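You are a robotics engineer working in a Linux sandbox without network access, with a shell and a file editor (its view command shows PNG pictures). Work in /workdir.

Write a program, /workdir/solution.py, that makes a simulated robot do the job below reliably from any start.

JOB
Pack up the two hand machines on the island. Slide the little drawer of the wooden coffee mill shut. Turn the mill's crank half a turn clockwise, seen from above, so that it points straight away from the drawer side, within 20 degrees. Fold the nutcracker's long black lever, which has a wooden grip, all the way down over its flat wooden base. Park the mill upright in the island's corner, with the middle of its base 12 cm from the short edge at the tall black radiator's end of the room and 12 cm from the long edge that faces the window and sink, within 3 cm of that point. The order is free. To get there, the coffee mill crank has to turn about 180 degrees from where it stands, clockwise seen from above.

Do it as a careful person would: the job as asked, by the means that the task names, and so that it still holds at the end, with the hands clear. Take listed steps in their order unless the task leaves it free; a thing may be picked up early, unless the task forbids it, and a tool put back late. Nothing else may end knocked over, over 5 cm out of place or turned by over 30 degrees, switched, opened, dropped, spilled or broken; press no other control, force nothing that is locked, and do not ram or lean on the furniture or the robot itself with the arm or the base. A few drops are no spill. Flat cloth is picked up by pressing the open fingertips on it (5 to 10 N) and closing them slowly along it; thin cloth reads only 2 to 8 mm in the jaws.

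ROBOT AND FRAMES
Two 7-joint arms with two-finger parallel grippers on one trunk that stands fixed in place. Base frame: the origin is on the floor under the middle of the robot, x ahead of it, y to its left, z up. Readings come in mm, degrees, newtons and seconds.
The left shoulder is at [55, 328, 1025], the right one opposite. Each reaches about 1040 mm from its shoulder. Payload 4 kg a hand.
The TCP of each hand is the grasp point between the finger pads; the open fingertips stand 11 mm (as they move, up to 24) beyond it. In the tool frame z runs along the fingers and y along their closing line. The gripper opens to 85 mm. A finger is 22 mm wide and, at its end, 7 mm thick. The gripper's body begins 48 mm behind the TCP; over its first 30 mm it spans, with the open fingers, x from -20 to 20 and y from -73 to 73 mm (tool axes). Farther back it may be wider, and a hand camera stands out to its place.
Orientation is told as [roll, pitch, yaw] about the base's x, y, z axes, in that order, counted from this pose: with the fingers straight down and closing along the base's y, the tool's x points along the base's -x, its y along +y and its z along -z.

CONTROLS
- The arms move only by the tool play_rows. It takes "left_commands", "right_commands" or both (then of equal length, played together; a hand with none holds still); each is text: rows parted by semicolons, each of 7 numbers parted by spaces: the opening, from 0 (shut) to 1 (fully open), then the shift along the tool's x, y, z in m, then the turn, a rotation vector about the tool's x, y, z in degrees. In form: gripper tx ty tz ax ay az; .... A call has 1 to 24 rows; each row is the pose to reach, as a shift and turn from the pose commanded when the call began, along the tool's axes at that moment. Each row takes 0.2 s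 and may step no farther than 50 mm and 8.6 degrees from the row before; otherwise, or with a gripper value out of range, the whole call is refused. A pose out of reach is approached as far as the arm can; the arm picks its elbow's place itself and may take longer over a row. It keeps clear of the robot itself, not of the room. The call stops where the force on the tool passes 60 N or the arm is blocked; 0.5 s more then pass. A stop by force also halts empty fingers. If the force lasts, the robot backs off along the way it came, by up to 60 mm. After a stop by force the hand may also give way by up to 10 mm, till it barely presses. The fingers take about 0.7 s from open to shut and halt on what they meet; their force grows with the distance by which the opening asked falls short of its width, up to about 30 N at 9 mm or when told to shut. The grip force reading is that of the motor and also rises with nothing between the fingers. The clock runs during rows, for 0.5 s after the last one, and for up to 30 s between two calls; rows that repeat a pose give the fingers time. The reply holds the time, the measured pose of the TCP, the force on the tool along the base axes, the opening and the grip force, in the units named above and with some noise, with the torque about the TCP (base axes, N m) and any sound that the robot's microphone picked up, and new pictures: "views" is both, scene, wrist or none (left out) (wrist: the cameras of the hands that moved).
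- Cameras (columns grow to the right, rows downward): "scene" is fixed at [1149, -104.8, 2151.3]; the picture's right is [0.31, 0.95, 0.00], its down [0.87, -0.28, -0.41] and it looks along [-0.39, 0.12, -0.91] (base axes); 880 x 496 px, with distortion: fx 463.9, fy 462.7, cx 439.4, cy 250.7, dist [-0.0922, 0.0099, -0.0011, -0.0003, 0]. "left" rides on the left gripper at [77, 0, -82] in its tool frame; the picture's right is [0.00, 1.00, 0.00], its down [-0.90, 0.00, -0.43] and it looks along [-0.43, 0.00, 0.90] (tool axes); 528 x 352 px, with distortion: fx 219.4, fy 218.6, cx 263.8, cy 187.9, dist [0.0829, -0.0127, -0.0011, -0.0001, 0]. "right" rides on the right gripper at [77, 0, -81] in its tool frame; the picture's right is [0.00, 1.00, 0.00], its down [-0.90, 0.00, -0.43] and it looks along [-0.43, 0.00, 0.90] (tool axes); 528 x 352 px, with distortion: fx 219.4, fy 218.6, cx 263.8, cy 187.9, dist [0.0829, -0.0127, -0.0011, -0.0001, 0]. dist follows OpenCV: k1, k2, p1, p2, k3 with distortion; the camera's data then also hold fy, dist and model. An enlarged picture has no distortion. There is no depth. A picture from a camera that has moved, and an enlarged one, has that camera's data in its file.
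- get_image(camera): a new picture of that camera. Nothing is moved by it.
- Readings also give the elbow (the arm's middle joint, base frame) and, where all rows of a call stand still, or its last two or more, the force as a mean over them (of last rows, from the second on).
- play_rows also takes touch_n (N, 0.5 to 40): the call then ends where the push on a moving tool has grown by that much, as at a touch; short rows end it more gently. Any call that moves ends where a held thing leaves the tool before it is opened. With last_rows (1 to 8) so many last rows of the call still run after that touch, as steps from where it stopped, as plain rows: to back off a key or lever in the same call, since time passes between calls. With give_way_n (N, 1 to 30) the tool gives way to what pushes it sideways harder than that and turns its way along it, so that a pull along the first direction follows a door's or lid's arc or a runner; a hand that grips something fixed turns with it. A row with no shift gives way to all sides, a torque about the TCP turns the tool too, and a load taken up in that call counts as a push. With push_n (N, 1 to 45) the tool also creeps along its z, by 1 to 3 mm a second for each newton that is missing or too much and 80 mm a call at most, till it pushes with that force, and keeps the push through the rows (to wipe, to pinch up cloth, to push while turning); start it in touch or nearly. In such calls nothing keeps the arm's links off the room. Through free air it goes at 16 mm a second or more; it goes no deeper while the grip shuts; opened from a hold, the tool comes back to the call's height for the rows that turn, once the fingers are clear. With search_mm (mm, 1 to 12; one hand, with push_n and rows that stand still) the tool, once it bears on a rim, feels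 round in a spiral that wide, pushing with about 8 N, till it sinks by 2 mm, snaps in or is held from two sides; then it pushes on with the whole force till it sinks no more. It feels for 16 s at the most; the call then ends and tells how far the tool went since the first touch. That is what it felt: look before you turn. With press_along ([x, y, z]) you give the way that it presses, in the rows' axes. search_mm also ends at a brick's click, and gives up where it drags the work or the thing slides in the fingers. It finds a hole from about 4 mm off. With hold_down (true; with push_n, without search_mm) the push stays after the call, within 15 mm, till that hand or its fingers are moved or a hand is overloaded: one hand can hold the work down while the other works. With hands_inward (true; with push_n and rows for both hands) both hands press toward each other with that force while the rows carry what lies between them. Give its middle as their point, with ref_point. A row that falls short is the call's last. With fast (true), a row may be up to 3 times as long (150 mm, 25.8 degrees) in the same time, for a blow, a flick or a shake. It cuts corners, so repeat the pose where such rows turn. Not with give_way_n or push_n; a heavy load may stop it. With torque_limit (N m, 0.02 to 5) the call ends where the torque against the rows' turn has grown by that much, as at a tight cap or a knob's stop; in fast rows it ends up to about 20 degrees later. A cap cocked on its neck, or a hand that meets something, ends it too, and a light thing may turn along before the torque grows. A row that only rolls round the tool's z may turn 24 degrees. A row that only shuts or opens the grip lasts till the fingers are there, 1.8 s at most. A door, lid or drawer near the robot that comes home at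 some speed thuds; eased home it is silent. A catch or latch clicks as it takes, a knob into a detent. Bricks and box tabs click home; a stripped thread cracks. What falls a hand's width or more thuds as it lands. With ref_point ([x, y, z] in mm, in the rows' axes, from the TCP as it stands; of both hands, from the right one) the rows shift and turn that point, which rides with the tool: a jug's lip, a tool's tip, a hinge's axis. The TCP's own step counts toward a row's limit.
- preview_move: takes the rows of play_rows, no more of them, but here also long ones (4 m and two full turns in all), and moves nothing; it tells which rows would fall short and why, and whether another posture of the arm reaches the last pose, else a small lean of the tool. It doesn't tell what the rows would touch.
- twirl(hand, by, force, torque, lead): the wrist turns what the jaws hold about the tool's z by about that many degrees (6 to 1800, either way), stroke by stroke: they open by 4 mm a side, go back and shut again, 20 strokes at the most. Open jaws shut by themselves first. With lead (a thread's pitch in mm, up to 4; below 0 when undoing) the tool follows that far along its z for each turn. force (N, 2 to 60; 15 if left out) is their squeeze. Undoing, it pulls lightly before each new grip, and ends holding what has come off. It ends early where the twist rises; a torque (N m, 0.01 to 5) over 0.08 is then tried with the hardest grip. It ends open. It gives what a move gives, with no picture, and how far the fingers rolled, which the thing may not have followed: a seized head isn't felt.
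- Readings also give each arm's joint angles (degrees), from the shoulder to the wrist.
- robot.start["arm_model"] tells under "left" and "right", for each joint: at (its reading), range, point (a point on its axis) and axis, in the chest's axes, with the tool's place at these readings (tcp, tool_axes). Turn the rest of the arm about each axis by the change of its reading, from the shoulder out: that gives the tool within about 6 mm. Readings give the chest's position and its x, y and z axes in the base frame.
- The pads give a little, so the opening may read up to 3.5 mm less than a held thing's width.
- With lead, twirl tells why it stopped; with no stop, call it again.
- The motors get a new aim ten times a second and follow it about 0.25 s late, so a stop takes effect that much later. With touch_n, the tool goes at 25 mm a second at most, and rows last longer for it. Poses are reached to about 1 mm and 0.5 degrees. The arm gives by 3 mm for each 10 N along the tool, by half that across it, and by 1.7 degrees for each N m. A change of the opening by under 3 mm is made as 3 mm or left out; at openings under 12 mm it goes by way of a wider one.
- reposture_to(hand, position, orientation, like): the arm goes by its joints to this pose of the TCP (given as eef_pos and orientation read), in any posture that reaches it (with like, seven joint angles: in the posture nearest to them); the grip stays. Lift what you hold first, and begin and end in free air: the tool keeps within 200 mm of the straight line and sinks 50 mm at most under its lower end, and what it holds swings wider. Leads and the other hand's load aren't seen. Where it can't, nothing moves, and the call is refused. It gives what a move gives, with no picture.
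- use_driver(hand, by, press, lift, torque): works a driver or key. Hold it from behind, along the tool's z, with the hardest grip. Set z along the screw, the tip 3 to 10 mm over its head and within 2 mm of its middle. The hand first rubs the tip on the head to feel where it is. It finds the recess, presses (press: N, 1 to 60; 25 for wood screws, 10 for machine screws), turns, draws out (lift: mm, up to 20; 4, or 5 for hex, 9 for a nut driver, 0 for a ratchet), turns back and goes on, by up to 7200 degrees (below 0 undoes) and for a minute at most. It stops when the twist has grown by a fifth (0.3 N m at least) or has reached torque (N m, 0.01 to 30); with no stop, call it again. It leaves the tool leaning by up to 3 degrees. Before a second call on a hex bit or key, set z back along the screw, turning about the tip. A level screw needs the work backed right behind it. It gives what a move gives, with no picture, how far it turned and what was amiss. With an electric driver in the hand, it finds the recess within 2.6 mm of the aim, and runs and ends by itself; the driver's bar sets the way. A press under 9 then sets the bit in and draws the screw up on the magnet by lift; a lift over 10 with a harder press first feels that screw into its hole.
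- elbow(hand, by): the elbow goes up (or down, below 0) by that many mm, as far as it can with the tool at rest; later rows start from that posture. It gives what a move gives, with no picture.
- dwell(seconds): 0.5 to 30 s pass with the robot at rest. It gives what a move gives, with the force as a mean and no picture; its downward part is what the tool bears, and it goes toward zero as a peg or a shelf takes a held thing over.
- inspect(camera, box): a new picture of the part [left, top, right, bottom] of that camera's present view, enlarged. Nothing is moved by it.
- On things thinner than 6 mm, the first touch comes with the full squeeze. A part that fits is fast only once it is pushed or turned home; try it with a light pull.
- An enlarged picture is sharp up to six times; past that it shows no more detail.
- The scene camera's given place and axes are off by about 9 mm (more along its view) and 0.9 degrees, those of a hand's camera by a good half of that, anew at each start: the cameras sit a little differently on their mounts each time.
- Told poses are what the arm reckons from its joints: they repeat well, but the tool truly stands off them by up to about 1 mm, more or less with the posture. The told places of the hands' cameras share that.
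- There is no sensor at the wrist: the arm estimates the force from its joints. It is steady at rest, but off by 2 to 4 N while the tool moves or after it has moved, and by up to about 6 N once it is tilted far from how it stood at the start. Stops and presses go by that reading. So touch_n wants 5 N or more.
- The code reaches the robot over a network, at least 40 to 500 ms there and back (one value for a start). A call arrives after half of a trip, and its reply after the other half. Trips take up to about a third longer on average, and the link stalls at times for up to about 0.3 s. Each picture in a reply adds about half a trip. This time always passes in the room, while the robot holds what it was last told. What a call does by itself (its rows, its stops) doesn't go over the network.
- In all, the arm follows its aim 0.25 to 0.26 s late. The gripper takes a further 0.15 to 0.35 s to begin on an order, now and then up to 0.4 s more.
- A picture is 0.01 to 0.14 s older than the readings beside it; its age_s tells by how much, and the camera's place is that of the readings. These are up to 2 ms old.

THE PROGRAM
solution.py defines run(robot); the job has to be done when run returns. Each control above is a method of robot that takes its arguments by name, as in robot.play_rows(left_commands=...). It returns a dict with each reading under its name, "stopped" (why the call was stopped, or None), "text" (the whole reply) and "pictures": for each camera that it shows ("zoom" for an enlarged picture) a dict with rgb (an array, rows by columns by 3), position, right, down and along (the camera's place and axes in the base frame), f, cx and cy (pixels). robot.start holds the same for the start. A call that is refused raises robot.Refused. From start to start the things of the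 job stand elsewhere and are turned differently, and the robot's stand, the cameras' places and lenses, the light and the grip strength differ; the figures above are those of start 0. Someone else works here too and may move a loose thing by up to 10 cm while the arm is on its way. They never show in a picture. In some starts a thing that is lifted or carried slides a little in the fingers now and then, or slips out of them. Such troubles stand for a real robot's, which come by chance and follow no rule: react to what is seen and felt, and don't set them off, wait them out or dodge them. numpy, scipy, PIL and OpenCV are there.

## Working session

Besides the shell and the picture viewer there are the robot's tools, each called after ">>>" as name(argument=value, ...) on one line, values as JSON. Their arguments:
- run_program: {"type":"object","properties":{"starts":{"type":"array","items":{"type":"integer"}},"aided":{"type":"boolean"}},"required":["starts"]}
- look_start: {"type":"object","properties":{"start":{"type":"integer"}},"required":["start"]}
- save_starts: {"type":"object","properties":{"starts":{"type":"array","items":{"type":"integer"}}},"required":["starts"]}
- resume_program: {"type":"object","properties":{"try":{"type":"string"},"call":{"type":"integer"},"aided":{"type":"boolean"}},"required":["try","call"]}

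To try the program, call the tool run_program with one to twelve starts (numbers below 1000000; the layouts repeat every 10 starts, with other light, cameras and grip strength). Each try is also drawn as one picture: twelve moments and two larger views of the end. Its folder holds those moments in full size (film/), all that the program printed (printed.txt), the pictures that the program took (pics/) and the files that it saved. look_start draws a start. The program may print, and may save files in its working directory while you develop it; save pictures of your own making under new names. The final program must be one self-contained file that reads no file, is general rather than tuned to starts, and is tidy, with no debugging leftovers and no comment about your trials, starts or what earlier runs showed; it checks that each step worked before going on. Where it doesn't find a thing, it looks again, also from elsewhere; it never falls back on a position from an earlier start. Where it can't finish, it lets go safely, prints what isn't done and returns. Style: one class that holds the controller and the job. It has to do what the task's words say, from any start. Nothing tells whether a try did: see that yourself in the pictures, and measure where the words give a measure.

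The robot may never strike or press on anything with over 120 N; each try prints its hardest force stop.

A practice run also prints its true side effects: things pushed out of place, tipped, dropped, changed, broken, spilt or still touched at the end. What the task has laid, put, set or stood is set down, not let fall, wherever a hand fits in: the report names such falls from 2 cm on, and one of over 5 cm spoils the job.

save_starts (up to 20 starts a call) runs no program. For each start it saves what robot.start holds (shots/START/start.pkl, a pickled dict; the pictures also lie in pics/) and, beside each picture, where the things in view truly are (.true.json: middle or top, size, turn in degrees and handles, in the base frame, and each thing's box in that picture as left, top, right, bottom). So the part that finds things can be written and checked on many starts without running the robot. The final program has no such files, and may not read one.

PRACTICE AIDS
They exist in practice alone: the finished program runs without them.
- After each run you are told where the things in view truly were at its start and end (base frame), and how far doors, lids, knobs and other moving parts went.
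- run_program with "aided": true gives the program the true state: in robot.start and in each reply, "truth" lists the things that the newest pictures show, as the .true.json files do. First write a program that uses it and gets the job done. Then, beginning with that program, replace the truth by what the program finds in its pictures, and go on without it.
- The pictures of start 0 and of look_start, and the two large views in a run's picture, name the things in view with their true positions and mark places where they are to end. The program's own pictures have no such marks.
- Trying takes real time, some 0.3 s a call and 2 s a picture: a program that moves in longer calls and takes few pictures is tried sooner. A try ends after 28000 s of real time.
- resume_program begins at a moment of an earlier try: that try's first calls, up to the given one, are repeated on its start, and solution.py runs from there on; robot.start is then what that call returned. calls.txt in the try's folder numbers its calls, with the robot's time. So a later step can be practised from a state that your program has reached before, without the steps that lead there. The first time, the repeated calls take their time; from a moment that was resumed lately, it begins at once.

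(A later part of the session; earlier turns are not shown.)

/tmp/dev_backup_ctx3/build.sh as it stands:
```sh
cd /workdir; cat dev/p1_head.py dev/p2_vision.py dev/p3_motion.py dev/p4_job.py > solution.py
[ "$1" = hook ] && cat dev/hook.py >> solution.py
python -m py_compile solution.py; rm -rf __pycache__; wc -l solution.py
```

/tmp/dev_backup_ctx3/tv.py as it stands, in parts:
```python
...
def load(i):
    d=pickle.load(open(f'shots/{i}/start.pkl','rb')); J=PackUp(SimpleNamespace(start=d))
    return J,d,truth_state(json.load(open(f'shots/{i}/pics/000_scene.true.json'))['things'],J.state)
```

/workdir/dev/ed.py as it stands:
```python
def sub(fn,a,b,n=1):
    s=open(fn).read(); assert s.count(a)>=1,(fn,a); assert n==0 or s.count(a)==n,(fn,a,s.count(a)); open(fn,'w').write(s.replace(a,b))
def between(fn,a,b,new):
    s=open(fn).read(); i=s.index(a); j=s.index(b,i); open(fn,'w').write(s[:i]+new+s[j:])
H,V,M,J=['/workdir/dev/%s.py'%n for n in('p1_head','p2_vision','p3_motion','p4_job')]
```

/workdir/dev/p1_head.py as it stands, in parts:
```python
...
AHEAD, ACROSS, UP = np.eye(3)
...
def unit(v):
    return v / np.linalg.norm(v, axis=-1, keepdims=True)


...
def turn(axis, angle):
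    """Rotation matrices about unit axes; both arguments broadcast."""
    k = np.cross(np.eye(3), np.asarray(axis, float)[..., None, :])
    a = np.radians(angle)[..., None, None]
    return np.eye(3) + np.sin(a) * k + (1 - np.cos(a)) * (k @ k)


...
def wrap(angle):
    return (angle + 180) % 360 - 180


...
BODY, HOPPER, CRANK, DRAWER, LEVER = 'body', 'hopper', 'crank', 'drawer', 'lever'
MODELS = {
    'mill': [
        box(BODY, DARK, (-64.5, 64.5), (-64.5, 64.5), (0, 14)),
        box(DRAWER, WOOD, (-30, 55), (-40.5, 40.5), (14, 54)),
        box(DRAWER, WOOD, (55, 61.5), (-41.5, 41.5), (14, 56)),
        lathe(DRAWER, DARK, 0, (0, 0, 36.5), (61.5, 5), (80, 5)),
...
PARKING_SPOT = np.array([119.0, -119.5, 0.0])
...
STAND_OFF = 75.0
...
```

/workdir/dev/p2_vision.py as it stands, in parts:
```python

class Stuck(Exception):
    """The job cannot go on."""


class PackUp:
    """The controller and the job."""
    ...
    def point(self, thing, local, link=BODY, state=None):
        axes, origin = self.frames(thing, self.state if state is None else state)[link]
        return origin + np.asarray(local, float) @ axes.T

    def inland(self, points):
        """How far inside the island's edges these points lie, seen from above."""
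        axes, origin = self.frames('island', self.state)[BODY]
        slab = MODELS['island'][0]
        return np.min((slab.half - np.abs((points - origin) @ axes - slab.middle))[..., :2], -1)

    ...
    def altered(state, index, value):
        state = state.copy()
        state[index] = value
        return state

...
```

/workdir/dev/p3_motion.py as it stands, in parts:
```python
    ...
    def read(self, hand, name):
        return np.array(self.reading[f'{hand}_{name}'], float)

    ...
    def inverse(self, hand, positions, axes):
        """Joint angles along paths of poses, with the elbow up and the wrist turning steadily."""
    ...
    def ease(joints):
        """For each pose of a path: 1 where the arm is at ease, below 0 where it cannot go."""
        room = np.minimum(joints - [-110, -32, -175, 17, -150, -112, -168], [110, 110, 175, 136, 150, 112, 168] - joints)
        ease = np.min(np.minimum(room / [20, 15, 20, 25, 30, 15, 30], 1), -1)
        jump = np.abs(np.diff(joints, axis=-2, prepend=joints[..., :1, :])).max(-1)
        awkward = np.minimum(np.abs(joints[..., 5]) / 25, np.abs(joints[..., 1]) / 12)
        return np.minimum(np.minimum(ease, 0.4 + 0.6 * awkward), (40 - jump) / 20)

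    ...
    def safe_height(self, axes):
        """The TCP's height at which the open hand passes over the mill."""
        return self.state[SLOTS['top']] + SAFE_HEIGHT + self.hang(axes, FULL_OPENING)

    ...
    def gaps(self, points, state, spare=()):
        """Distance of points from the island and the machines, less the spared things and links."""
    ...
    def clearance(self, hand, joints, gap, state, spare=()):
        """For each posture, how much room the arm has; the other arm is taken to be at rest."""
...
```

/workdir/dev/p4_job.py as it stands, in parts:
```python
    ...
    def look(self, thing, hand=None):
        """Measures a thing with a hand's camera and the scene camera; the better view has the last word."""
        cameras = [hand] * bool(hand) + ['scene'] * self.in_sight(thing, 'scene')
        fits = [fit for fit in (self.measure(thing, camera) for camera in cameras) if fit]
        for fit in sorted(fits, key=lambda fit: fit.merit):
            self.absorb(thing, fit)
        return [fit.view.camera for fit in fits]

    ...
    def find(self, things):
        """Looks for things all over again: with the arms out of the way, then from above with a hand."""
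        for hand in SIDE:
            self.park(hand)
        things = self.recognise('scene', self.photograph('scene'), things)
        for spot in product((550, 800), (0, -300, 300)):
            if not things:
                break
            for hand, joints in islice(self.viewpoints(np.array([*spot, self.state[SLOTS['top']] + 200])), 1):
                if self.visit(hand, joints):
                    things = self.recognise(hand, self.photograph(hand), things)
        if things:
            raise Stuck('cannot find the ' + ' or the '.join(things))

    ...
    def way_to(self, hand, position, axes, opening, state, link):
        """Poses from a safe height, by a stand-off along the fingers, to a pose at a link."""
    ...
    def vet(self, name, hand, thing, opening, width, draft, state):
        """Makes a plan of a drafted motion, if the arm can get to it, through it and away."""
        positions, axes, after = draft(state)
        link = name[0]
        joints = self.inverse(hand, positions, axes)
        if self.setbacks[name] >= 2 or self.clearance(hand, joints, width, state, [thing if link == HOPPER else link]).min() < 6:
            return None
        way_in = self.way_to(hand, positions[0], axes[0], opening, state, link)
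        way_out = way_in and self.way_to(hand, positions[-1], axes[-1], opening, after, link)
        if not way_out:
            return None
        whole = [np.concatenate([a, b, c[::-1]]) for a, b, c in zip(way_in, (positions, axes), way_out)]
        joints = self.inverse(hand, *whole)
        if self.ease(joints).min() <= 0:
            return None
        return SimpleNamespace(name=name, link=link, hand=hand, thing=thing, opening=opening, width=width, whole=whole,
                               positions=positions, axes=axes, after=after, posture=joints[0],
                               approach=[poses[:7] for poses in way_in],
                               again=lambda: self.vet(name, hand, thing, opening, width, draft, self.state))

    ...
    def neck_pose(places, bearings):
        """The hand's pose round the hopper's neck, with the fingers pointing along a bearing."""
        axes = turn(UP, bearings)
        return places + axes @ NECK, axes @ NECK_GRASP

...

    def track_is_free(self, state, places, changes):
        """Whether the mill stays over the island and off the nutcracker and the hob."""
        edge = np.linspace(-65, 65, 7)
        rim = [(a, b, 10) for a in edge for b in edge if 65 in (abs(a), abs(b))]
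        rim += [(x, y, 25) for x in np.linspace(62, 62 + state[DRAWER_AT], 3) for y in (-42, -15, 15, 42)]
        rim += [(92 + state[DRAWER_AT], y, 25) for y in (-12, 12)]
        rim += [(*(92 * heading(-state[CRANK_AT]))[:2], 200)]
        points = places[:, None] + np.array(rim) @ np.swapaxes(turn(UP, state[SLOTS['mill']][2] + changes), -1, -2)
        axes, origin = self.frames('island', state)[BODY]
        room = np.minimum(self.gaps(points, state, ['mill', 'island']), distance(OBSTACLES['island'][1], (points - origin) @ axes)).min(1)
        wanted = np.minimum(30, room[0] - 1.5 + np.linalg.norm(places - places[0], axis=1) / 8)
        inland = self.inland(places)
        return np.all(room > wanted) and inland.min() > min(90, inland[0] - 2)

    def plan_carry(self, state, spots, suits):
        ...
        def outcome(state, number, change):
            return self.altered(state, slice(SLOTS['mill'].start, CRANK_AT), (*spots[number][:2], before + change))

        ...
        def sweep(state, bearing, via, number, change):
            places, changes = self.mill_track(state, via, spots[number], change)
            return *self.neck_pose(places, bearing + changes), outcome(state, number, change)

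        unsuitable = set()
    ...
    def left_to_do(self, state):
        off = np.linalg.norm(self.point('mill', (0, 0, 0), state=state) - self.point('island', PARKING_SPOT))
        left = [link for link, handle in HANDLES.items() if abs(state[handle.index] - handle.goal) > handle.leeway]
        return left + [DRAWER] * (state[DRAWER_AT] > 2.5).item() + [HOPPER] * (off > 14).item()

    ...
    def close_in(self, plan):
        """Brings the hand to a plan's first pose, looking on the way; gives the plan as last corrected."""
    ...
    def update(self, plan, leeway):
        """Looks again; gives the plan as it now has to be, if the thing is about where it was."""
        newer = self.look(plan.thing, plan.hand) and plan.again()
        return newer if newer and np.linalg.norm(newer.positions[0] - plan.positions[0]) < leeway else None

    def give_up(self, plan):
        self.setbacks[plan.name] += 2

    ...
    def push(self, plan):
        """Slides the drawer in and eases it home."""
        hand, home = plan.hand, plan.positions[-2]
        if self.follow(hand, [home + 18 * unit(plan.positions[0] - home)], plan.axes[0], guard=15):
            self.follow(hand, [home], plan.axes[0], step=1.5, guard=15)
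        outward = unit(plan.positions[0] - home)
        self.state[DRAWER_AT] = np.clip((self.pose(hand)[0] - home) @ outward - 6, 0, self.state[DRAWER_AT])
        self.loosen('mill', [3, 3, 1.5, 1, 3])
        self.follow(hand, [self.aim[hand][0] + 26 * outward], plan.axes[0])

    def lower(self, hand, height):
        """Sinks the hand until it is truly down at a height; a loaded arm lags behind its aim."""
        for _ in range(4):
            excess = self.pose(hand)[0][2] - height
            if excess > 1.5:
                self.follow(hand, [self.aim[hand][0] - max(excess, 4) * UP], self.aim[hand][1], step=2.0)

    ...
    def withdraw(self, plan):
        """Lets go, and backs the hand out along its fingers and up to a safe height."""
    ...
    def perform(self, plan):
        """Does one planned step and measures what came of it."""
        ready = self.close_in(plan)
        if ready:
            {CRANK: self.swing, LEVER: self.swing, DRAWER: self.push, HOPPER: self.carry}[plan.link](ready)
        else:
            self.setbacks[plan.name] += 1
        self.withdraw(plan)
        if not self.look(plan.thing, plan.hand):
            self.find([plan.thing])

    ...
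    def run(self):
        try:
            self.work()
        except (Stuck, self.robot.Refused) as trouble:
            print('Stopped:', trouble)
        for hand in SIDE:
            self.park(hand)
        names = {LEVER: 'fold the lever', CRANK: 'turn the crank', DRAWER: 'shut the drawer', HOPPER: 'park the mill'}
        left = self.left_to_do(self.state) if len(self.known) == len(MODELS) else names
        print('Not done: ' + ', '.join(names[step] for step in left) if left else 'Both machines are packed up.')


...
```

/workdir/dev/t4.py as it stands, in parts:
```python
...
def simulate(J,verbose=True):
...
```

```bash
cd /workdir && cp -r dev /tmp/dev_backup_ctx4 && for s in 4 16; do echo == $s; awk '/PLAN/{p=1; c=0; print} p&&/close_in/{c=1} p&&c' runs/019_start$s/log.txt | grep -v repo | sed 's/ T \[/ [/; s/  */ /g; s/q \[[^]]*\]//' | cut -c1-200; done
```

```text
== 4
64 PLAN ('lever', 'left', np.int64(507)) [603.3 -91.8 240.6 1. 51.2 775.7 88.9 180.1 11.8] from [603.3 -91.8 240.6 1. 51.2 775.7 88.9 180.1 74.7] posture [ -20.5 59.1 0. 25.2 98.3 -108.4 -77.3]
109 close_in True err [ 2.7 -1.2 0. -0.2]
110 play l [ 714. 89. 1190.9] F [2.1 1.5 1.2] g 23.7  [ 601. -91. -119. 0. 50. 773. 90. 180. 75.] (0, 910.0) 
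122 play l [ 548.9 89.2 1015.7] F [5.4 0.5 3. ] g 23.7  [ 601. -91. -119. 0. 50. 773. 90. 180. 11.9] (0, 910.0) 
123 play l [ 547.6 88.2 1015.4] F [1.8 0.7 1.1] g 49.9  [ 601. -91. -119. 0. 50. 773. 90. 180. 8.6] (0, 910.0) 
128 play l [ 535.4 162.8 1018.4] F [ 1.8 -0.3 1.8] g 49.9  [ 601. -91. -119. 0. 50. 773. 90. 180. -0.] (0, 910.0) 
131 play l [ 518.6 261.5 1196.9] F [ 0.4 -0.1 0.6] g 49.9  [ 601. -91. -119. 0. 50. 773. 90. 180. -0.] (0, 910.0) 
133 play l [ 518.2 261.6 1196.3] F [0.4 0. 1.4] g 84.8  [ 601. -91. -119. 0. 50. 773. 90. 180. -0.] (0, 910.0) 
134 look nutcracker ['left', 'scene'] ['l0.87/240', 's0.90/519'] step [ 2.1 -1.2 -0.2 -11.6] err [ 4.8 -2.5 -0.1 0.2] sd [1.6 1.7 0.3 0.3]
134 PLAN ('hopper', 'right', np.int64(315)) [ 512.3 -269.3 225.4 1. 51.1 777.8 87.5 179.9 0.2] from [603.4 -92.3 240.4 1. 51.1 777.8 87.5 179.9 0.2] posture [ 64.6 40.3 0. 46.6 49.4 107. -100.4]
179 close_in True err [ 2.2 -1.4 -0.3 0.9 0.8]
180 play r [ 601.5 -90.7 1029.5] F [ 1.8 0.8 -0.1] g 80.0  [ 601. -91. -119. 0. 50. 773. 90. 180. -0.] (0, 910.0) 
183 play r [ 601.1 -90.5 1040.4] F [ 1.7 -0.1 -19.2] g 80.0  [ 601. -91. -119. 0. 50. 773. 90. 180. -0.] (0, 921.0) 
192 play r [ 511.8 -267.1 1038.9] F [ 2.2 -0.3 -19.1] g 80.0  [ 511. -268. -134. 0. 50. 773. 90. 180. -0.] (0, 920.0) 
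194 play r [ 511.8 -267.3 1030.2] F [ 0.4 0. -18.1] g 80.0  [ 511. -268. -134. 0. 50. 773. 90. 180. -0.] (0, 911.0) 
195 play r [ 511.8 -266.9 1031.2] F [ 0.9 -0.5 -1.8] g 85.1  [ 512. -267. -134. 0. 50. 773. 90. 180. -0.] (0, 910.0) 
200 play r [ 474.3 -203.2 1043.4] F [ 1.4 -1.9 -1.4] g 85.1  [ 512. -267. -134. 0. 50. 773. 90. 180. -0.] (0, 910.0) 
203 play r [ 424.7 -119.3 1167.2] F [ 0.3 -0.1 -1.8] g 85.1  [ 512. -267. -134. 0. 50. 773. 90. 180. -0.] (0, 910.0) 
204 play r [ 424.4 -119.1 1167.3] F [ 0. -0.2 -1.4] g 85.1  [ 512. -267. -134. 0. 50. 773. 90. 180. -0.] (0, 910.0) 
205 look mill ['right', 'scene'] ['r0.86/292', 's0.89/401'] step [ 0.6 -0.8 0.2 -0.1 -1.1] err [ 1.4 -2.8 0.1 0.8 -0.3] sd [1.2 1.2 0.3 0.5 0.6]
205 PLAN ('crank', 'right', np.int64(24)) [ 513.4 -269.8 226.1 183. 49.7 776.6 88.1 180.1 0. ] from [ 513.4 -269.8 226.1 0.8 49.7 776.6 88.1 180.1 0. ] posture [ 6.5 7.7 0. 68.5 4. 106.6 54.8]
245 close_in True err [ 0.8 -2.7 -0. 0.8 -1.8]
247 play r [ 458.2 -325.8 1114.8] F [-1.8 2.1 -0.9] g 27.2  [ 512. -267. -134. -0.9 50. 773. 90. 180. -0. ] (0, 910.0) 
252 play r [ 438.2 -238.4 1115. ] F [-8. 2.6 1.3] g 27.2  [ 512. -264. -137. 62.7 50. 773. 90. 180. -0. ] (0, 910.0) 
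258 play r [ 515.1 -186.8 1115.5] F [-4.2 7.6 1.3] g 27.2  [ 512. -264. -137. 134.4 50. 773. 90. 180. -0. ] (0, 910.0) 
261 play r [ 571. -210.7 1116.3] F [2.9 9.8 1.6] g 27.2  [ 517. -264. -142. 173. 50. 773. 90. 180. -0.] (1, 910.0) 
264 play r [ 572.5 -209.6 1115.1] F [ 0.4 0.8 -0.2] g 53.1  [ 518. -264. -142. 173. 50. 773. 90. 180. -0.] (0, 910.0) 
269 play r [ 563.6 -227.2 1188.2] F [ 0.4 1.6 -0.8] g 53.1  [ 518. -264. -142. 173. 50. 773. 90. 180. -0.] (0, 910.0) 
270 play r [ 559.1 -234.8 1236.9] F [ 0. 1. -0.8] g 53.1  [ 518. -264. -142. 173. 50. 773. 90. 180. -0.] (0, 910.0) 
272 play r [ 559.1 -234.9 1236.7] F [ 0.1 1. -0.8] g 85.1  [ 518. -264. -142. 173. 50. 773. 90. 180. -0.] (0, 910.0) 
273 look mill ['right'] ['r0.88/231'] step [ 6.6 4.7 -7.5 -10.9 -0. ] err [ 1.5 -1. 0.4 -0.9 -1.8] sd [1.4 1.5 0.6 0.7 6. ]
273 PLAN ('drawer', 'right', 44) [ 519.5 -265. 218.4 172.1 0. 776.4 87.9 180. 0. ] from [ 519.5 -265. 218.4 172.1 48.2 776.4 87.9 180. 0. ] posture [ -22.2 7.9 0. 75.6 -7.1 100.7 -121.5]
304 close_in True err [ 1. -1.9 0.1 -1.1 -4.3]
307 play r [ 429.3 -342. 965.9] F [-2.5 0.4 -0.9] g 0.0  [ 518. -264. -142. 173. 12. 773. 90. 180. -0.] (0, 910.0) 
310 play r [ 439.3 -334.3 966.1] F [-12. -4.3 1.9] g 0.0  [ 518. -264. -142. 173. -0. 773. 90. 180. -0.] (0, 910.0) thud 
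311 play r [ 423.9 -347. 966.5] F [ 0.2 1. -0.7] g 0.0  [ 518. -264. -142. 173. 0. 773. 90. 180. -0.] (0, 910.0) 
316 play r [ 427.2 -368.9 1037.8] F [-0.8 0.3 0.2] g 0.0  [ 518. -264. -142. 173. 0. 773. 90. 180. -0.] (0, 910.0) 
318 play r [ 432.1 -397.4 1169.5] F [ 1. 1.3 -0.3] g 0.0  [ 518. -264. -142. 173. 0. 773. 90. 180. -0.] (0, 910.0) 
320 play r [ 432.1 -397.4 1169.5] F [ 0.9 1.3 -0.4] g 85.1  [ 518. -264. -142. 173. 0. 773. 90. 180. -0.] (0, 910.0) 
321 look mill ['right', 'scene'] ['r0.87/262', 's0.93/348'] step [ 0.4 0.7 -0. 0. 0.4] err [ 1.4 -1.2 0. -1.1 0.4] sd [1. 1.1 0.3 0.6 0.7]
332 look mill ['scene'] ['s0.93/345'] step [-0.1 -0.2 0. 0. -0. ] err [ 1.3 -1.4 0. -1.1 0.4] sd [0.8 0.9 0.2 0.5 0.6]
332 look nutcracker ['scene'] ['s0.93/534'] step [-0.3 0.1 0. -0. ] err [ 3.1 -1.7 -0. 0. ] sd [1.2 1.2 0.2 0.3]
== 16
64 PLAN ('lever', 'left', np.int64(210)) [551.6 17.7 207.1 0.1 50.4 838.8 -41.7 89.5 11.9] from [551.6 17.7 207.1 0.1 50.4 838.8 -41.7 89.5 75.1] posture [ 45.1 36.1 0. 39.2 -141. -77.3 109.4]
100 close_in True err [-0.6 -0.5 -0.1 0.2]
101 play l [ 839.5 22. 1194.8] F [-5.7 -1.8 -2.2] g 23.7  [ 552. 19. -152. 0. 50. 840. -38. 90. 75.] (0, 910.0) 
112 play l [ 840. 190.1 1018.9] F [-4.2 -0.3 -1.5] g 23.7  [ 552. 19. -152. 0. 50. 840. -39. 90. 12.5] (0, 910.0) 
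114 play l [ 839.8 187.8 1018. ] F [-5.1 -3.3 -4.2] g 49.9  [ 552. 19. -152. 0. 50. 840. -39. 90. 9.1] (0, 910.0) 
119 play l [ 769.6 197.5 1040.1] F [-2.8 -3.2 -3.1] g 49.7  [ 552. 19. -152. 0. 50. 840. -39. 90. -0.] (0, 910.0) 
122 play l [ 674.1 209.3 1217.6] F [-2.6 -3.3 -0.5] g 49.7  [ 552. 19. -152. 0. 50. 840. -39. 90. -0.] (0, 910.0) 
124 play l [ 674. 208.9 1217.8] F [-2.3 -1.4 -0.8] g 85.3  [ 552. 19. -152. 0. 50. 840. -39. 90. -0.] (0, 910.0) 
125 look nutcracker ['left', 'scene'] ['l0.85/131', 's0.90/505'] step [ 1.1 -1. -0.2 -12.2] err [ 0.5 -0.5 -0.3 -0.3] sd [1.5 1.4 0.2 0.4]
125 PLAN ('hopper', 'left', np.int64(285)) [481.6 488.5 237.5 0.1 50.5 840.5 -39.5 89.7 -0.3] from [551.7 18.5 207.5 0.1 50.5 840.5 -39.5 89.7 -0.3] posture [-12.8 12.1 0. 91.1 -51.5 79.9 98.9]
160 close_in True err [-0.9 -0.5 -0.5 0. 0.4]
162 play l [ 551.3 21. 1030. ] F [ 1.5 0. -1.3] g 80.3  [ 552. 19. -152. 0. 50. 840. -39. 90. -0.] (0, 910.0) 
164 play l [ 551.1 20.5 1042.7] F [ -0.2 -0.7 -18.8] g 80.3  [ 552. 18. -152. 0. 50. 840. -39. 90. -0.] (0, 923.0) 
184 play l [ 479.8 489.7 1039.5] F [ -1.9 -1. -19.8] g 78.0  [ 487. 483. -124. -0.1 49.7 840. -39. 90. -0. ] (2, 921.0) 
186 play l [ 480.1 489.8 1030.9] F [ -1.9 -2.1 -19.3] g 78.0  [ 487. 483. -124. -0.1 49.7 840. -39. 90. -0. ] (2, 913.0) 
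188 play l [ 479.6 489.2 1030.1] F [-2.8 -1.9 -1.1] g 85.3  [ 488. 482. -125. -0.2 49.7 840. -39. 90. -0. ] (0, 910.0) 
192 play l [ 427.6 542.3 1043. ] F [-3.5 -0.9 -1.5] g 85.3  [ 488. 482. -125. -0.2 49.7 840. -39. 90. -0. ] (0, 910.0) 
196 play l [ 358.4 612.4 1168.4] F [-2.4 0. -2.7] g 85.3  [ 488. 482. -125. -0.2 49.7 840. -39. 90. -0. ] (0, 910.0) 
197 play l [ 358.6 612.1 1168. ] F [-2.5 0. -2.6] g 85.3  [ 488. 482. -125. -0.2 49.7 840. -39. 90. -0. ] (0, 910.0) 
198 look mill ['left', 'scene'] ['l0.94/323', 's0.88/334'] step [ 5.3 -6.6 -2.3 -0.5 -1. ] err [-1.2 -0.2 0.4 -0.3 -0.3] sd [1.1 1.1 0.3 0.4 0.6]
198 PLAN ('crank', 'left', np.int64(24)) [486.8 481.8 235.4 183. 49.4 839.8 -39.6 89.8 -0.3] from [486.8 481.8 235.4 -0.5 49.4 839.8 -39.6 89.8 -0.3] posture [-18.6 7.1 0. 69.1 -4. 106.7 -53.3]
232 close_in True err [-0.8 -0.3 0.4 -0.2 -0.3]
234 play l [ 444.3 416.2 1116. ] F [2.5 0.2 2. ] g 27.3  [ 488. 482. -125. -0.7 49.7 840. -39. 90. -0. ] (0, 910.0) 
240 play l [ 410. 497.8 1116. ] F [-3.3 -1.7 0.3] g 27.3  [ 488. 482. -125. 67. 49.7 840. -39. 90. -0. ] (0, 910.0) 
245 play l [ 477. 561. 1116.] F [-3.8 0.9 2.7] g 27.3  [ 488. 482. -125. 138.1 49.7 840. -39. 90. -0. ] (0, 910.0) 
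249 play l [ 535.1 546.1 1115.7] F [4.3 4.5 2. ] g 27.3  [ 488. 482. -124. 182.4 49.7 840. -39. 90. -0. ] (0, 910.0) 
251 play l [ 535.2 546. 1115.7] F [ 2.5 -0.1 1.5] g 52.8  [ 488. 482. -124. 182.5 49.7 840. -39. 90. -0. ] (0, 910.0) 
256 play l [ 529.8 531.2 1190. ] F [ 1.6 -0.5 0. ] g 52.8  [ 488. 482. -124. 182.5 49.7 840. -39. 90. -0. ] (0, 910.0) 
258 play l [ 526.6 523.6 1238. ] F [0.7 0.6 2. ] g 52.8  [ 488. 482. -124. 182.5 49.7 840. -39. 90. -0. ] (0, 910.0) 
260 play l [ 526.4 523.6 1238.9] F [ 1.5 -1.4 1.1] g 84.8  [ 488. 482. -124. 182.5 49.7 840. -39. 90. -0. ] (0, 910.0) 
261 look mill ['left', 'scene'] ['l0.90/229', 's0.81/339'] step [-0.1 0.1 0.1 -0.9 -0.1] err [-0.9 -0.2 -0.5 -0.4 -0.5] sd [0.9 1. 0.3 0.4 0.5]
261 PLAN ('drawer', 'left', 46) [487.1 481.8 235.5 182.1 0. 840.1 -39.7 89.8 -0.3] from [487.1 481.8 235.5 182.1 49.2 840.1 -39.7 89.8 -0.3] posture [ 19.7 6.9 0. 77. 10.1 100.7 108.6]
297 close_in True err [-0.6 -0.2 -0.6 -0.5 -0.5]
299 play l [421.1 379.6 964.4] F [-1.3 -3.4 1.7] g 0.0  [ 488. 482. -124. 182.5 13.9 840. -39. 90. -0. ] (0, 910.0) 
303 play l [429.1 390.9 964.3] F [ -6.9 -10.8 3.1] g 0.0  [ 488. 482. -124. 182.5 -0. 840. -39. 90. -0. ] (0, 910.0) thud 
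304 play l [417.2 374.1 965.1] F [ 1.7 -1. 0. ] g 0.0  [ 488. 482. -124. 182.5 0. 840. -39. 90. -0. ] (0, 910.0) 
308 play l [ 420.6 345.3 1034.2] F [ 2.8 -1.3 0.7] g 0.0  [ 488. 482. -124. 182.5 0. 840. -39. 90. -0. ] (0, 910.0) 
310 play l [ 424.8 306.3 1172.4] F [ 0.6 -1.6 0.7] g 0.0  [ 488. 482. -124. 182.5 0. 840. -39. 90. -0. ] (0, 910.0) 
312 play l [ 424.7 306.5 1172. ] F [-0.2 -1.2 0.7] g 85.3  [ 488. 482. -124. 182.5 0. 840. -39. 90. -0. ] (0, 910.0) 
313 look mill ['left', 'scene'] ['l0.64/190', 'l0.65/193', 's0.84/234'] step [ 0.5 0.1 -0.1 -0.1 -0.4] err [-0.2 -0. -0.6 -0.6 -0.4] sd [1. 1.2 0.4 0.5 1. ]
332 look mill ['scene'] ['s0.82/330'] step [-0.2 -0.1 -0. -0. -0.4] err [-0.3 -0.1 -0.6 -0.6 -0.7] sd [0.9 1. 0.3 0.4 0.6]
332 look nutcracker ['scene'] ['s0.92/520'] step [ 0. -0.2 0. 0. ] err [ 0.2 -1. -0.2 -0.3] sd [1. 1. 0.1 0.3]
```

View /workdir/runs/019_start4/film.png

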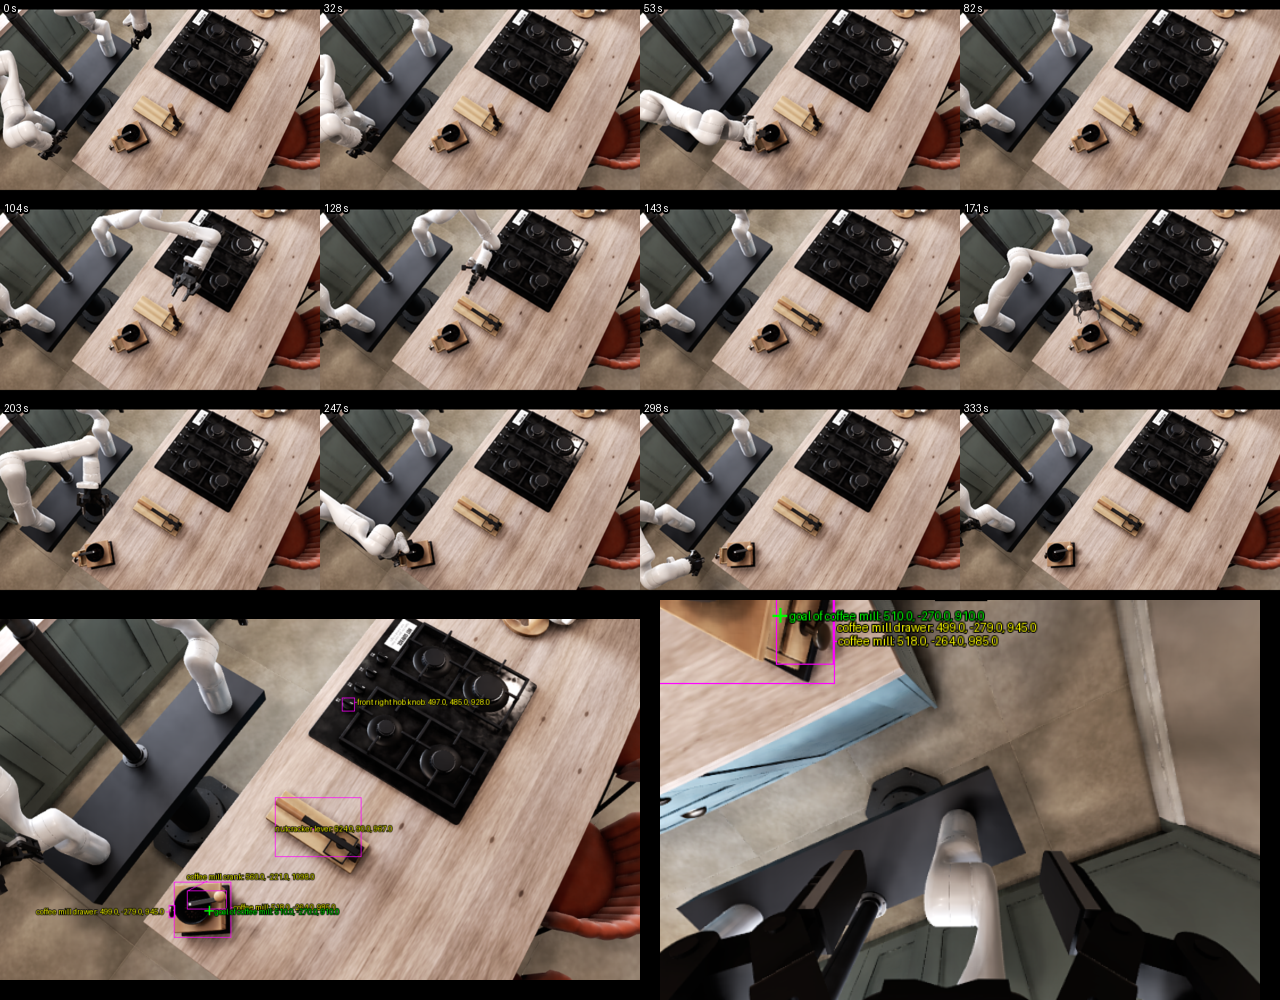

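```bash
cd /workdir && python - <<'E'
exec(open('/workdir/dev/ed.py').read())
sub(V,'''class Stuck(Exception):
    """The job cannot go on."""


''','')
sub(J,"raise Stuck(","raise LookupError(")
sub(J,"except (Stuck, self.robot.Refused) as trouble:","except (LookupError, ValueError, self.robot.Refused) as trouble:")
sub(J,'''        """Sinks the hand until it is truly down at a height; a loaded arm lags behind its aim."""''','''        """Sinks the hand until it is down at a height and rid of its load; a loaded arm lags behind its aim."""''')
sub(J,"            if excess > 1.5:\n","            if excess > 1.5 or self.read(hand, 'wrist_force')[2] < -12:\n")
sub(J,"step=1.5, guard=15)","step=0.8, guard=15)")
sub(J,"(off > 14)","(off > 18)")
sub(J,'''        newer = self.look(plan.thing, plan.hand) and plan.again()
''','''        self.look(*{'mill', 'nutcracker'} - {plan.thing})
        newer = self.look(plan.thing, plan.hand) and plan.again()
''')
sub(J,'''        positions, axes, after = draft(state)
        link = name[0]
''','''        positions, axes, after = draft(state)
        link = name[0]
        if after is None:
            return None
''')
sub(J,'''            return *self.neck_pose(places, bearing + changes), outcome(state, number, change)
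''','''            free = self.track_is_free(state, places, changes, slack=5)
            return *self.neck_pose(places, bearing + changes), outcome(state, number, change) if free else None
''')
sub(J,"def track_is_free(self, state, places, changes):","def track_is_free(self, state, places, changes, slack=0):")
sub(J,"return np.all(room > wanted) and inland.min() > min(90, inland[0] - 2)","return np.all(room > wanted - slack) and inland.min() > min(90, inland[0] - 2) - slack")
between(J,"        ready = self.close_in(plan)\n","        self.withdraw(plan)",'''        action = {CRANK: self.swing, LEVER: self.swing, DRAWER: self.push, HOPPER: self.carry}[plan.link]
        try:
            ready = self.close_in(plan)
            if ready:
                action(ready)
            else:
                self.setbacks[plan.name] += 1
        except self.robot.Refused:
            self.give_up(plan)
        finally:
    ''')
E
sed -n '/def perform/,/def step_back/p' dev/p4_job.py; sh dev/build.sh hook; cat dev/t4.py; cat > /tmp/q4.py <<'E'
exec(open('/workdir/dev/tv.py').read())
for i in range(10):
    J,d,T=load(i); A=turn(UP,T[30]); o=np.array([*T[28:30],0])
    f=lambda p:((np.array([*p,0])-o)@A)[:2]
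    print(i,'robot',f((0,0)),wrap(-T[30]),'mill',f(T[19:21]),wrap(T[21]-T[30]),'nut',f(T[24:26]),wrap(T[26]-T[30]),'| base',T[19:21],T[24:26])
E
python /tmp/q4.py
```

```text
    def perform(self, plan):
        """Does one planned step and measures what came of it."""
        action = {CRANK: self.swing, LEVER: self.swing, DRAWER: self.push, HOPPER: self.carry}[plan.link]
        try:
            ready = self.close_in(plan)
            if ready:
                action(ready)
            else:
                self.setbacks[plan.name] += 1
        except self.robot.Refused:
            self.give_up(plan)
        finally:
            self.withdraw(plan)
        if not self.look(plan.thing, plan.hand):
            self.find([plan.thing])

    def step_back_and_check(self):
1379 solution.py
# offline planner run: plans are taken to work as drafted
exec(open('/workdir/dev/tv.py').read())
def simulate(J,verbose=True):
    J.known={'island','mill','nutcracker'}; q={h:J.rest[h] for h in SIDE}; out=[]; t=time.time()
    for n in range(14):
        p=J.next_plan()
        if not p: break
        r=J.route(p.hand,q[p.hand],p.posture)
        e=J.ease(J.inverse(p.hand,p.positions,p.axes)).min(); tilt=np.degrees(np.arccos(-p.axes[[0,-1],2,2])).round().astype(int)
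        s=p.after; d={LEVER:f'{s[27]:.0f}',CRANK:f'{s[22]:.0f}',DRAWER:'',HOPPER:f'{s[19]:.0f},{s[20]:.0f} dy{s[21]-J.state[21]:.0f}'}[p.name[0]]
        out.append(f'{p.name[0]}[{p.hand[0]} {d} t{tilt[0]}-{tilt[1]} e{e:.1f} r{r and len(r)}]')
        if not r: J.failed.add(p.name); continue
        J.state=p.after.copy()
        w=J.way_to(p.hand,p.positions[-1],p.axes[-1],p.opening,J.state,p.link); q={h:J.rest[h] for h in SIDE}; q[p.hand]=J.inverse(p.hand,*p.whole)[-1]
        if not J.route(p.hand,q[p.hand],J.rest[p.hand]): out.append('NOPARK')
    return J.left_to_do(J.state),out,time.time()-t
if __name__=='__main__':
  for i in map(int,sys.argv[1:]):
    J,d,T=load(i); J.state=T; left,out,t=simulate(J); print(i,left,' '.join(out),f'{t:.0f}s',flush=True)
0 robot [336.8 390.9] -90.0 mill [ 258.8 -149.1] 34.0 nut [ 385.8 -533.1] 90.0 | base [540. -78.] [924.  49.]
1 robot [336.8 440.9] -90.0 mill [ 128.8 -195.1] -175.0 nut [ 476.8 -407.1] 90.0 | base [ 636. -208.] [848. 140.]
2 robot [336.8 390.9] -90.0 mill [  86.8 -328.1] 135.0 nut [ 531.8 -533.1] 90.0 | base [ 719. -250.] [924. 195.]
3 robot [336.3 441. ] -45.0 mill [ 175.8 -403.9] -125.0 nut [ 476.3 -413.1] 90.0 | base [ 484. -711.] [ 703. -505.]
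4 robot [386.8 390.9] -90.0 mill [ 295.8 -210.1] 151.0 nut [ 476.8 -382.1] 90.0 | base [601. -91.] [773.  90.]
5 robot [336.8 390.9] -90.0 mill [  95.8 -194.1] -45.0 nut [ 476.8 -388.1] 90.0 | base [ 585. -241.] [779. 140.]
6 robot [-363.2 -609.1] 0.0 mill [ 188.8 -590.1] -152.0 nut [ 476.8 -647.1] 90.0 | base [552.  19.] [840. -38.]
7 robot [336.8 390.9] -90.0 mill [ 261.8 -417.1] 35.0 nut [ 442.8 -533.1] 90.0 | base [808. -75.] [924. 106.]
8 robot [ -312.8 -1059.4] 45.0 mill [ 139.  -726.4] -27.0 nut [ 477. -725.] 90.0 | base [555. -84.] [ 795. -322.]
9 robot [-363.2 -709.1] 0.0 mill [ 140.8 -578.1] 116.0 nut [ 476.8 -636.1] 90.0 | base [504. 131.] [840.  73.]
```

```bash
cd /workdir && sed -i 's/J.failed.add(p.name)/J.setbacks[p.name]+=2/' dev/t4.py && cat > dev/t6.py <<'E'
# planner on made-up layouts
src=open('/workdir/dev/t4.py').read().split("if __name__")[0]; exec(src)
def layout(seed):
    g=np.random.default_rng(seed); J,d,T=load(int(g.integers(10)))
    T[28:30]+=turn(UP,T[30])[:2,:2]@(g.integers(-1,2,2)*50*np.array([1,0]) if abs(wrap(T[30]-90))<5 else g.integers(-1,2,2)*50*np.array([0,1]))
    A=turn(UP,T[30]); o=np.array([*T[28:30],0]); J.known={'island','mill','nutcracker'}
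    near=lambda p:min(np.linalg.norm(p-s[:2]) for s in J.shoulder.values())
    while True:
        T[19:21]=(o+A@[g.uniform(85,300),g.uniform(-740,-130),0])[:2]; T[21]=g.uniform(0,360)
        T[24:26]=(o+A@[g.uniform(380,540),g.uniform(-740,-370),0])[:2]; J.state=T
        if near(T[19:21])>810 or near(T[24:26])>900: continue
        pts=np.vstack([J.point('mill',p.corners,p.link) for p in MODELS['mill']])
        if J.gaps(pts,T,['mill','island']).min()>35 and HOPPER in J.left_to_do(T): return J
if __name__=='__main__':
  for seed in range(*map(int,sys.argv[1:])):
    J=layout(seed); s=J.state.copy(); left,out,t=simulate(J); print(seed,'FAIL '*bool(left),left or '',s[[19,20,21,24,25,28,29,30]].round().astype(int),' '.join(out),f'{t:.0f}s',flush=True)
E
export OMP_NUM_THREADS=1 OPENBLAS_NUM_THREADS=1; (timeout 560 python dev/t6.py 0 200 2 > /tmp/a.txt 2>&1 &  timeout 560 python dev/t6.py 1 200 2 > /tmp/b.txt 2>&1; wait); cat /tmp/a.txt /tmp/b.txt | wc -l; cat /tmp/a.txt /tmp/b.txt | grep -E "FAIL|NOPARK|None|Error" | cut -c1-330; cat /tmp/a.txt /tmp/b.txt | awk '{n=gsub(/\[[lr] /,""); printf "%s:%d/%s ", $1, n, $NF}'
```

```text
37
18 FAIL  ['lever'] [ 550  -98  349  913 -195  935  493  -45] lever[r 47 t117-91 e0.8 r1] crank[r 148 t20-20 e1.0 r1] hopper[l 935,324 dy90 t80-80 e0.9 r1] crank[l 183 t60-60 e0.9 r1] drawer[l  t60-60 e0.9 r1] 19s
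3 FAIL  ['lever'] [ 813  202   41  860 -208  935  493  -45] lever[r 35 t112-86 e1.0 r1] lever[r 12 t102-86 e0.4 r1] crank[l 59 t50-50 e0.9 r1] crank[l 183 t80-80 e0.5 r1] hopper[l 935,324 dy30 t80-80 e1.0 r1] drawer[l  t60-60 e0.5 r1] 17s
13 FAIL  ['lever'] [ 744  156  294  933 -139 1006  563  -45] lever[r 59 t107-93 e0.7 r1] crank[l 94 t40-40 e1.0 r1] crank[l 183 t30-30 e1.0 r1] hopper[l 1005,395 dy-15 t80-80 e1.0 r2] drawer[l  t60-60 e0.4 r1] 12s
0:6/15s 2:6/8s 4:5/3s 6:5/3s 8:5/3s 10:5/3s 12:4/21s 14:5/28s 16:5/3s 18:5/19s 20:5/9s 22:5/2s 1:5/3s 3:6/17s 5:5/4s 7:5/9s 9:5/3s 11:5/3s 13:5/12s 15:5/32s 17:5/3s 19:5/3s 21:5/2s 23:5/2s 25:5/3s 27:5/3s 29:5/17s 31:5/2s 33:5/8s 35:5/3s 37:5/3s 39:5/10s 41:5/10s 43:5/4s 45:4/19s 47:5/3s 49:5/3s 
```

```bash
cd /workdir && export OMP_NUM_THREADS=1 OPENBLAS_NUM_THREADS=1; cat > /tmp/q5.py <<'E'
exec(open('/workdir/dev/t6.py').read().split("if __name__=='__main__':\n  for seed")[0].replace('__name__','"x"',0))
import faulthandler; faulthandler.dump_traceback_later(100,exit=True)
J=layout(int(sys.argv[1])); print(J.state[19:],J.point('island',PARKING_SPOT),flush=True)
o=J.next_plan
def f():
    t=time.time(); p=o(); print(p and p.name,p and p.after[19:28],time.time()-t,flush=True); return p
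J.next_plan=f
simulate(J)
E
(python /tmp/q5.py 24 2>&1 | cut -c1-150 | head -30 > /tmp/a.txt & python /tmp/q5.py 51 2>&1 | cut -c1-150 | head -30 > /tmp/b.txt; wait); cat /tmp/a.txt /tmp/b.txt
```

```text
[ 491.  -671.7  203.1    0.    50.   666.4 -475.7  135.    74.9   38.7 -514.3   45. ] [ 207.4 -514.7  910. ]
('lever', 'right', np.int64(253)) [ 491.  -671.7  203.1    0.    50.   666.4 -475.7  135.    23.7] 0.30794429779052734
('lever', 'right', np.int64(5)) [ 491.  -671.7  203.1    0.    50.   666.4 -475.7  135.     0. ] 0.18023300170898438
Timeout (0:01:40)!
Thread 0x00007fcd12ca0780 (most recent call first):
  <invalid frame>
[ 564.8 -842.7  283.     0.    50.   644.4 -533.5  135.    74.9   38.7 -514.3   45. ] [ 207.4 -514.7  910. ]
('lever', 'right', np.int64(227)) [ 564.8 -842.7  283.     0.    50.   644.4 -533.5  135.    11.8] 0.3720569610595703
('lever', 'right', np.int64(5)) [ 564.8 -842.7  283.     0.    50.   644.4 -533.5  135.     0. ] 0.1118471622467041
Timeout (0:01:40)!
Thread 0x00007ff974d09780 (most recent call first):
  File "<string>", line 635 in inverse
  File "<string>", line 933 in way_to
  File "<string>", line 951 in vet
  File "<string>", line 1089 in plan_carry
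  File "<string>", line 1133 in can_finish
  File "<string>", line 1092 in plan_carry
  File "<string>", line 1145 in plan_mill
  File "<string>", line 1156 in next_plan
  File "/tmp/q5.py", line 6 in f
  File "<string>", line 6 in simulate
  File "/tmp/q5.py", line 8 in <module>
```

```bash
cd /workdir && export OMP_NUM_THREADS=1 OPENBLAS_NUM_THREADS=1; cat > /tmp/q6.py <<'E'
exec(open('/workdir/dev/t6.py').read().split("if __name__=='__main__':\n  for seed")[0])
J=layout(24); J.state[27]=0; s=J.state; g=J.point('island',PARKING_SPOT); s[19:21]=g[:2]
for b in range(0,360,15):
    p,a=J.neck_pose(g,np.array([b])); q=J.inverse('right',p,a); e=J.ease(q)[0]
    ws=[]
    if e>0:
      for yaw in range(0,360,45):
        t=J.altered(s,21,b+yaw); ws.append(int(bool(J.way_to('right',p[0],a[0],85,t,HOPPER))))
    print(b,q[0].round(),round(e,2),ws)
E
python /tmp/q6.py; python - <<'E'
import pickle
d=pickle.load(open('/workdir/shots/0/start.pkl','rb')); print(d['arm_model']['right']['range'])
E
```

```text
0 [-131.   29.    0.  144.  -48.   85.  174.] -1.04 []
15 [-119.   31.    0.  133.  -45.   91.  169.] -0.47 []
30 [-109.   35.    0.  123.  -40.   97.  165.] 0.04 [0, 0, 0, 0, 0, 0, 0, 0]
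45 [-100.   38.    0.  114.  -36.  103.  164.] 0.15 [0, 0, 0, 0, 0, 0, 0, 0]
60 [-91.  41.   0. 105. -31. 109. 163.] 0.16 [0, 0, 0, 0, 0, 0, 0, 0]
75 [-82.  44.   0.  98. -25. 115. 165.] -0.2 []
90 [-73.  46.   0.  92. -19. 120. 167.] -0.52 []
105 [-65.  48.   0.  88. -12. 123. 171.] -0.76 []
120 [-56.  49.   0.  86.  -5. 125. 177.] -0.9 []
135 [ -48.   49.    0.   85.    3.  126. -178.] -0.9 []
150 [ -39.   48.    0.   87.   11.  124. -172.] -0.79 []
165 [ -31.   47.    0.   91.   18.  120. -168.] -0.56 []
180 [ -22.   44.    0.   97.   24.  116. -165.] -0.25 []
195 [ -13.   41.    0.  104.   30.  110. -163.] 0.12 [0, 0, 0, 0, 0, 0, 0, 0]
210 [  -4.   38.    0.  112.   35.  104. -163.] 0.15 [0, 0, 0, 0, 0, 0, 0, 0]
225 [   5.   35.    0.  122. -140.  -98.   15.] 0.32 [0, 0, 0, 0, 0, 0, 0, 0]
240 [  15.   32.    0.  132. -136.  -92.   12.] 0.17 [0, 0, 0, 0, 0, 0, 0, 0]
255 [  26.   29.    0.  142.   48.   86. -174.] -0.25 []
270 [ 40.  28.   0. 153.  51.  79. 179.] -0.69 []
285 [ 59.  32.   0. 165.  50.  68. 167.] -1.16 []
300 [ 94.  55.   0. 180.  50.  34. 140.] -1.76 []
315 [ 155.   54.    0.  180.  -40.   32. -148.] -2.26 []
330 [-165.   34.    0.  167.  -50.   66. -164.] -2.76 []
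345 [-145.   28.    0.  155.  -51.   78. -177.] -1.74 []
[[-175.0, 175.0], [-126.0, 126.0], [-175.0, 175.0], [2.0, 145.0], [-175.0, 175.0], [-117.0, 117.0], [-175.0, 175.0]]
```

```bash
cd /workdir && export OMP_NUM_THREADS=1 OPENBLAS_NUM_THREADS=1; cat > /tmp/q6.py <<'E'
exec(open('/workdir/dev/t6.py').read().split("if __name__=='__main__':\n  for seed")[0])
J=layout(24); J.state[27]=0; s=J.state; g=J.point('island',PARKING_SPOT); s[19:21]=g[:2]; hand='right'
for b in (45,60,210,225,240):
    p,a=J.neck_pose(g,np.array([b])); position,axes=p[0],a[0]; state=J.altered(s,21,b)
    stand_off = position - STAND_OFF * axes[:, 2]
    inward = unit((J.shoulder[hand] - position) * [1, 1, 0])
    for (back, pull), dip in product(((100, 0), (50, 0),(50,-80)), (60,30)):
            dips = np.outer(np.linspace(dip, -dip * 4 / 6, 11).clip(0), np.cross(UP, axes[:, 2]))
            attitudes = Rotation.from_rotvec(dips, degrees=True).as_matrix() @ axes
            entry = stand_off - back * axes[:, 2] + pull * inward
            entry[2] = max(entry[2], J.safe_height(attitudes[0]))
            way = np.vstack([np.linspace(entry, stand_off, 7), np.linspace(stand_off, position, 5)[1:]])
            joints = J.inverse(hand, way, attitudes); e=J.ease(joints); k=e.argmin()
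            print(b,back,pull,dip,k,joints[k].round(),round(e[k],2),J.clearance(hand,joints,85,state,[HOPPER]).min().round())
E
python /tmp/q6.py; grep -h "PREVIEW" runs/01[2-9]*/log.txt | cut -c1-400 | head
```

```text
45 100 0 60 5 [-105.   34.    0.   97.  -31.  113.  156.] -0.06 16.0
45 100 0 30 0 [-107.   26.    0.   71.  -27.  126.  145.] -0.96 16.0
45 50 0 60 6 [-105.   41.    0.  101.  -32.  113.  161.] -0.05 16.0
45 50 0 30 0 [-104.   20.    0.   80.  -28.  122.  143.] -0.68 16.0
45 50 -80 60 6 [-105.   41.    0.  101.  -32.  113.  161.] -0.05 16.0
45 50 -80 30 0 [-97.  28.   0.  69. -34. 122. 134.] -0.67 16.0
60 100 0 60 6 [-95.  45.   0.  91. -29. 119. 160.] -0.49 16.0
60 100 0 30 0 [-96.  33.   0.  59. -25. 133. 147.] -1.37 16.0
60 50 0 60 6 [-95.  45.   0.  91. -29. 119. 160.] -0.49 16.0
60 50 0 30 0 [-94.  27.   0.  70. -25. 127. 147.] -1.03 16.0
60 50 -80 60 6 [-95.  45.   0.  91. -29. 119. 160.] -0.49 16.0
60 50 -80 30 0 [-88.  36.   0.  54. -32. 131. 136.] -1.25 16.0
210 100 0 60 5 [   1.   35.    0.   96.   30.  114. -156.] -0.12 16.0
210 100 0 30 0 [   2.   27.    0.   69.   27.  127. -145.] -1.01 16.0
210 50 0 60 6 [   1.   42.    0.   99.   32.  114. -160.] -0.12 16.0
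210 50 0 30 0 [  -0.   21.    0.   79.   28.  123. -144.] -0.73 16.0
210 50 -80 60 6 [   1.   42.    0.   99.   32.  114. -160.] -0.12 16.0
210 50 -80 30 0 [  -7.   29.    0.   67.   34.  123. -134.] -0.75 16.0
225 100 0 60 10 [   5.   35.    0.  122.   40.   98. -165.] 0.1 16.0
225 100 0 30 0 [  14.   20.    0.   81.   28.  122. -143.] -0.66 16.0
225 50 0 60 10 [   5.   35.    0.  122.   40.   98. -165.] 0.1 16.0
225 50 0 30 0 [  10.   14.    0.   89.   30.  118. -141.] -0.42 16.0
225 50 -80 60 10 [   5.   35.    0.  122.   40.   98. -165.] 0.1 16.0
225 50 -80 30 0 [   1.   20.    0.   80.   36.  116. -131.] -0.24 16.0
240 100 0 60 10 [  15.   32.    0.  132.   44.   92. -168.] -0.01 16.0
240 100 0 30 0 [  26.   12.    0.   92.   29.  118. -142.] -0.41 16.0
240 50 0 60 10 [  15.   32.    0.  132.   44.   92. -168.] -0.01 16.0
240 50 0 30 0 [  22.    7.    0.   98.   32.  115. -139.] -0.19 16.0
240 50 -80 60 10 [  15.   32.    0.  132.   44.   92. -168.] -0.01 16.0
240 50 -80 30 10 [  15.   32.    0.  132. -136.  -92.   12.] 0.17 16.0
272 PREVIEW right hand would fall short: row 24 (row 24: joint 6, 7 at its end (1 is at the shoulder); short by 2.0 mm and 93.0 degrees; another posture of the arm reaches the last pose)
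282 PREVIEW right hand would fall short: row 24 (row 24: joint 6 at its end (1 is at the shoulder); short by 3.0 mm and 151.0 degrees; another posture of the arm reaches the last pose)
293 PREVIEW right hand would fall short: row 24 (row 24: joint 6, 7 at its end (1 is at the shoulder); short by 2.0 mm and 108.0 degrees; another posture of the arm reaches the last pose)
304 PREVIEW right hand would fall short: row 24 (row 24: joint 6, 7 at its end (1 is at the shoulder); short by 2.0 mm and 77.0 degrees; another posture of the arm reaches the last pose)
315 PREVIEW right hand would fall short: row 24 (row 24: joint 6 at its end (1 is at the shoulder); short by 4.0 mm and 135.0 degrees; another posture of the arm reaches the last pose)
326 PREVIEW right hand would fall short: row 24 (row 24: joint 6, 7 at its end (1 is at the shoulder); short by 2.0 mm and 79.0 degrees; another posture of the arm reaches the last pose)
339 PREVIEW right hand would fall short: row 24 (row 24: joint 6, 7 at its end (1 is at the shoulder); short by 2.0 mm and 62.0 degrees; another posture of the arm reaches the last pose)
351 PREVIEW right hand would fall short: row 24 (row 24: joint 6, 7 at its end (1 is at the shoulder); short by 2.0 mm and 94.0 degrees; another posture of the arm reaches the last pose)
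363 PREVIEW right hand would fall short: row 24 (row 24: joint 6, 7 at its end (1 is at the shoulder); short by 2.0 mm and 64.0 degrees; another posture of the arm reaches the last pose)
376 PREVIEW right hand would fall short: row 24 (row 24: joint 6, 7 at its end (1 is at the shoulder); short by 2.0 mm and 109.0 degrees; another posture of the arm reaches the last pose)
```

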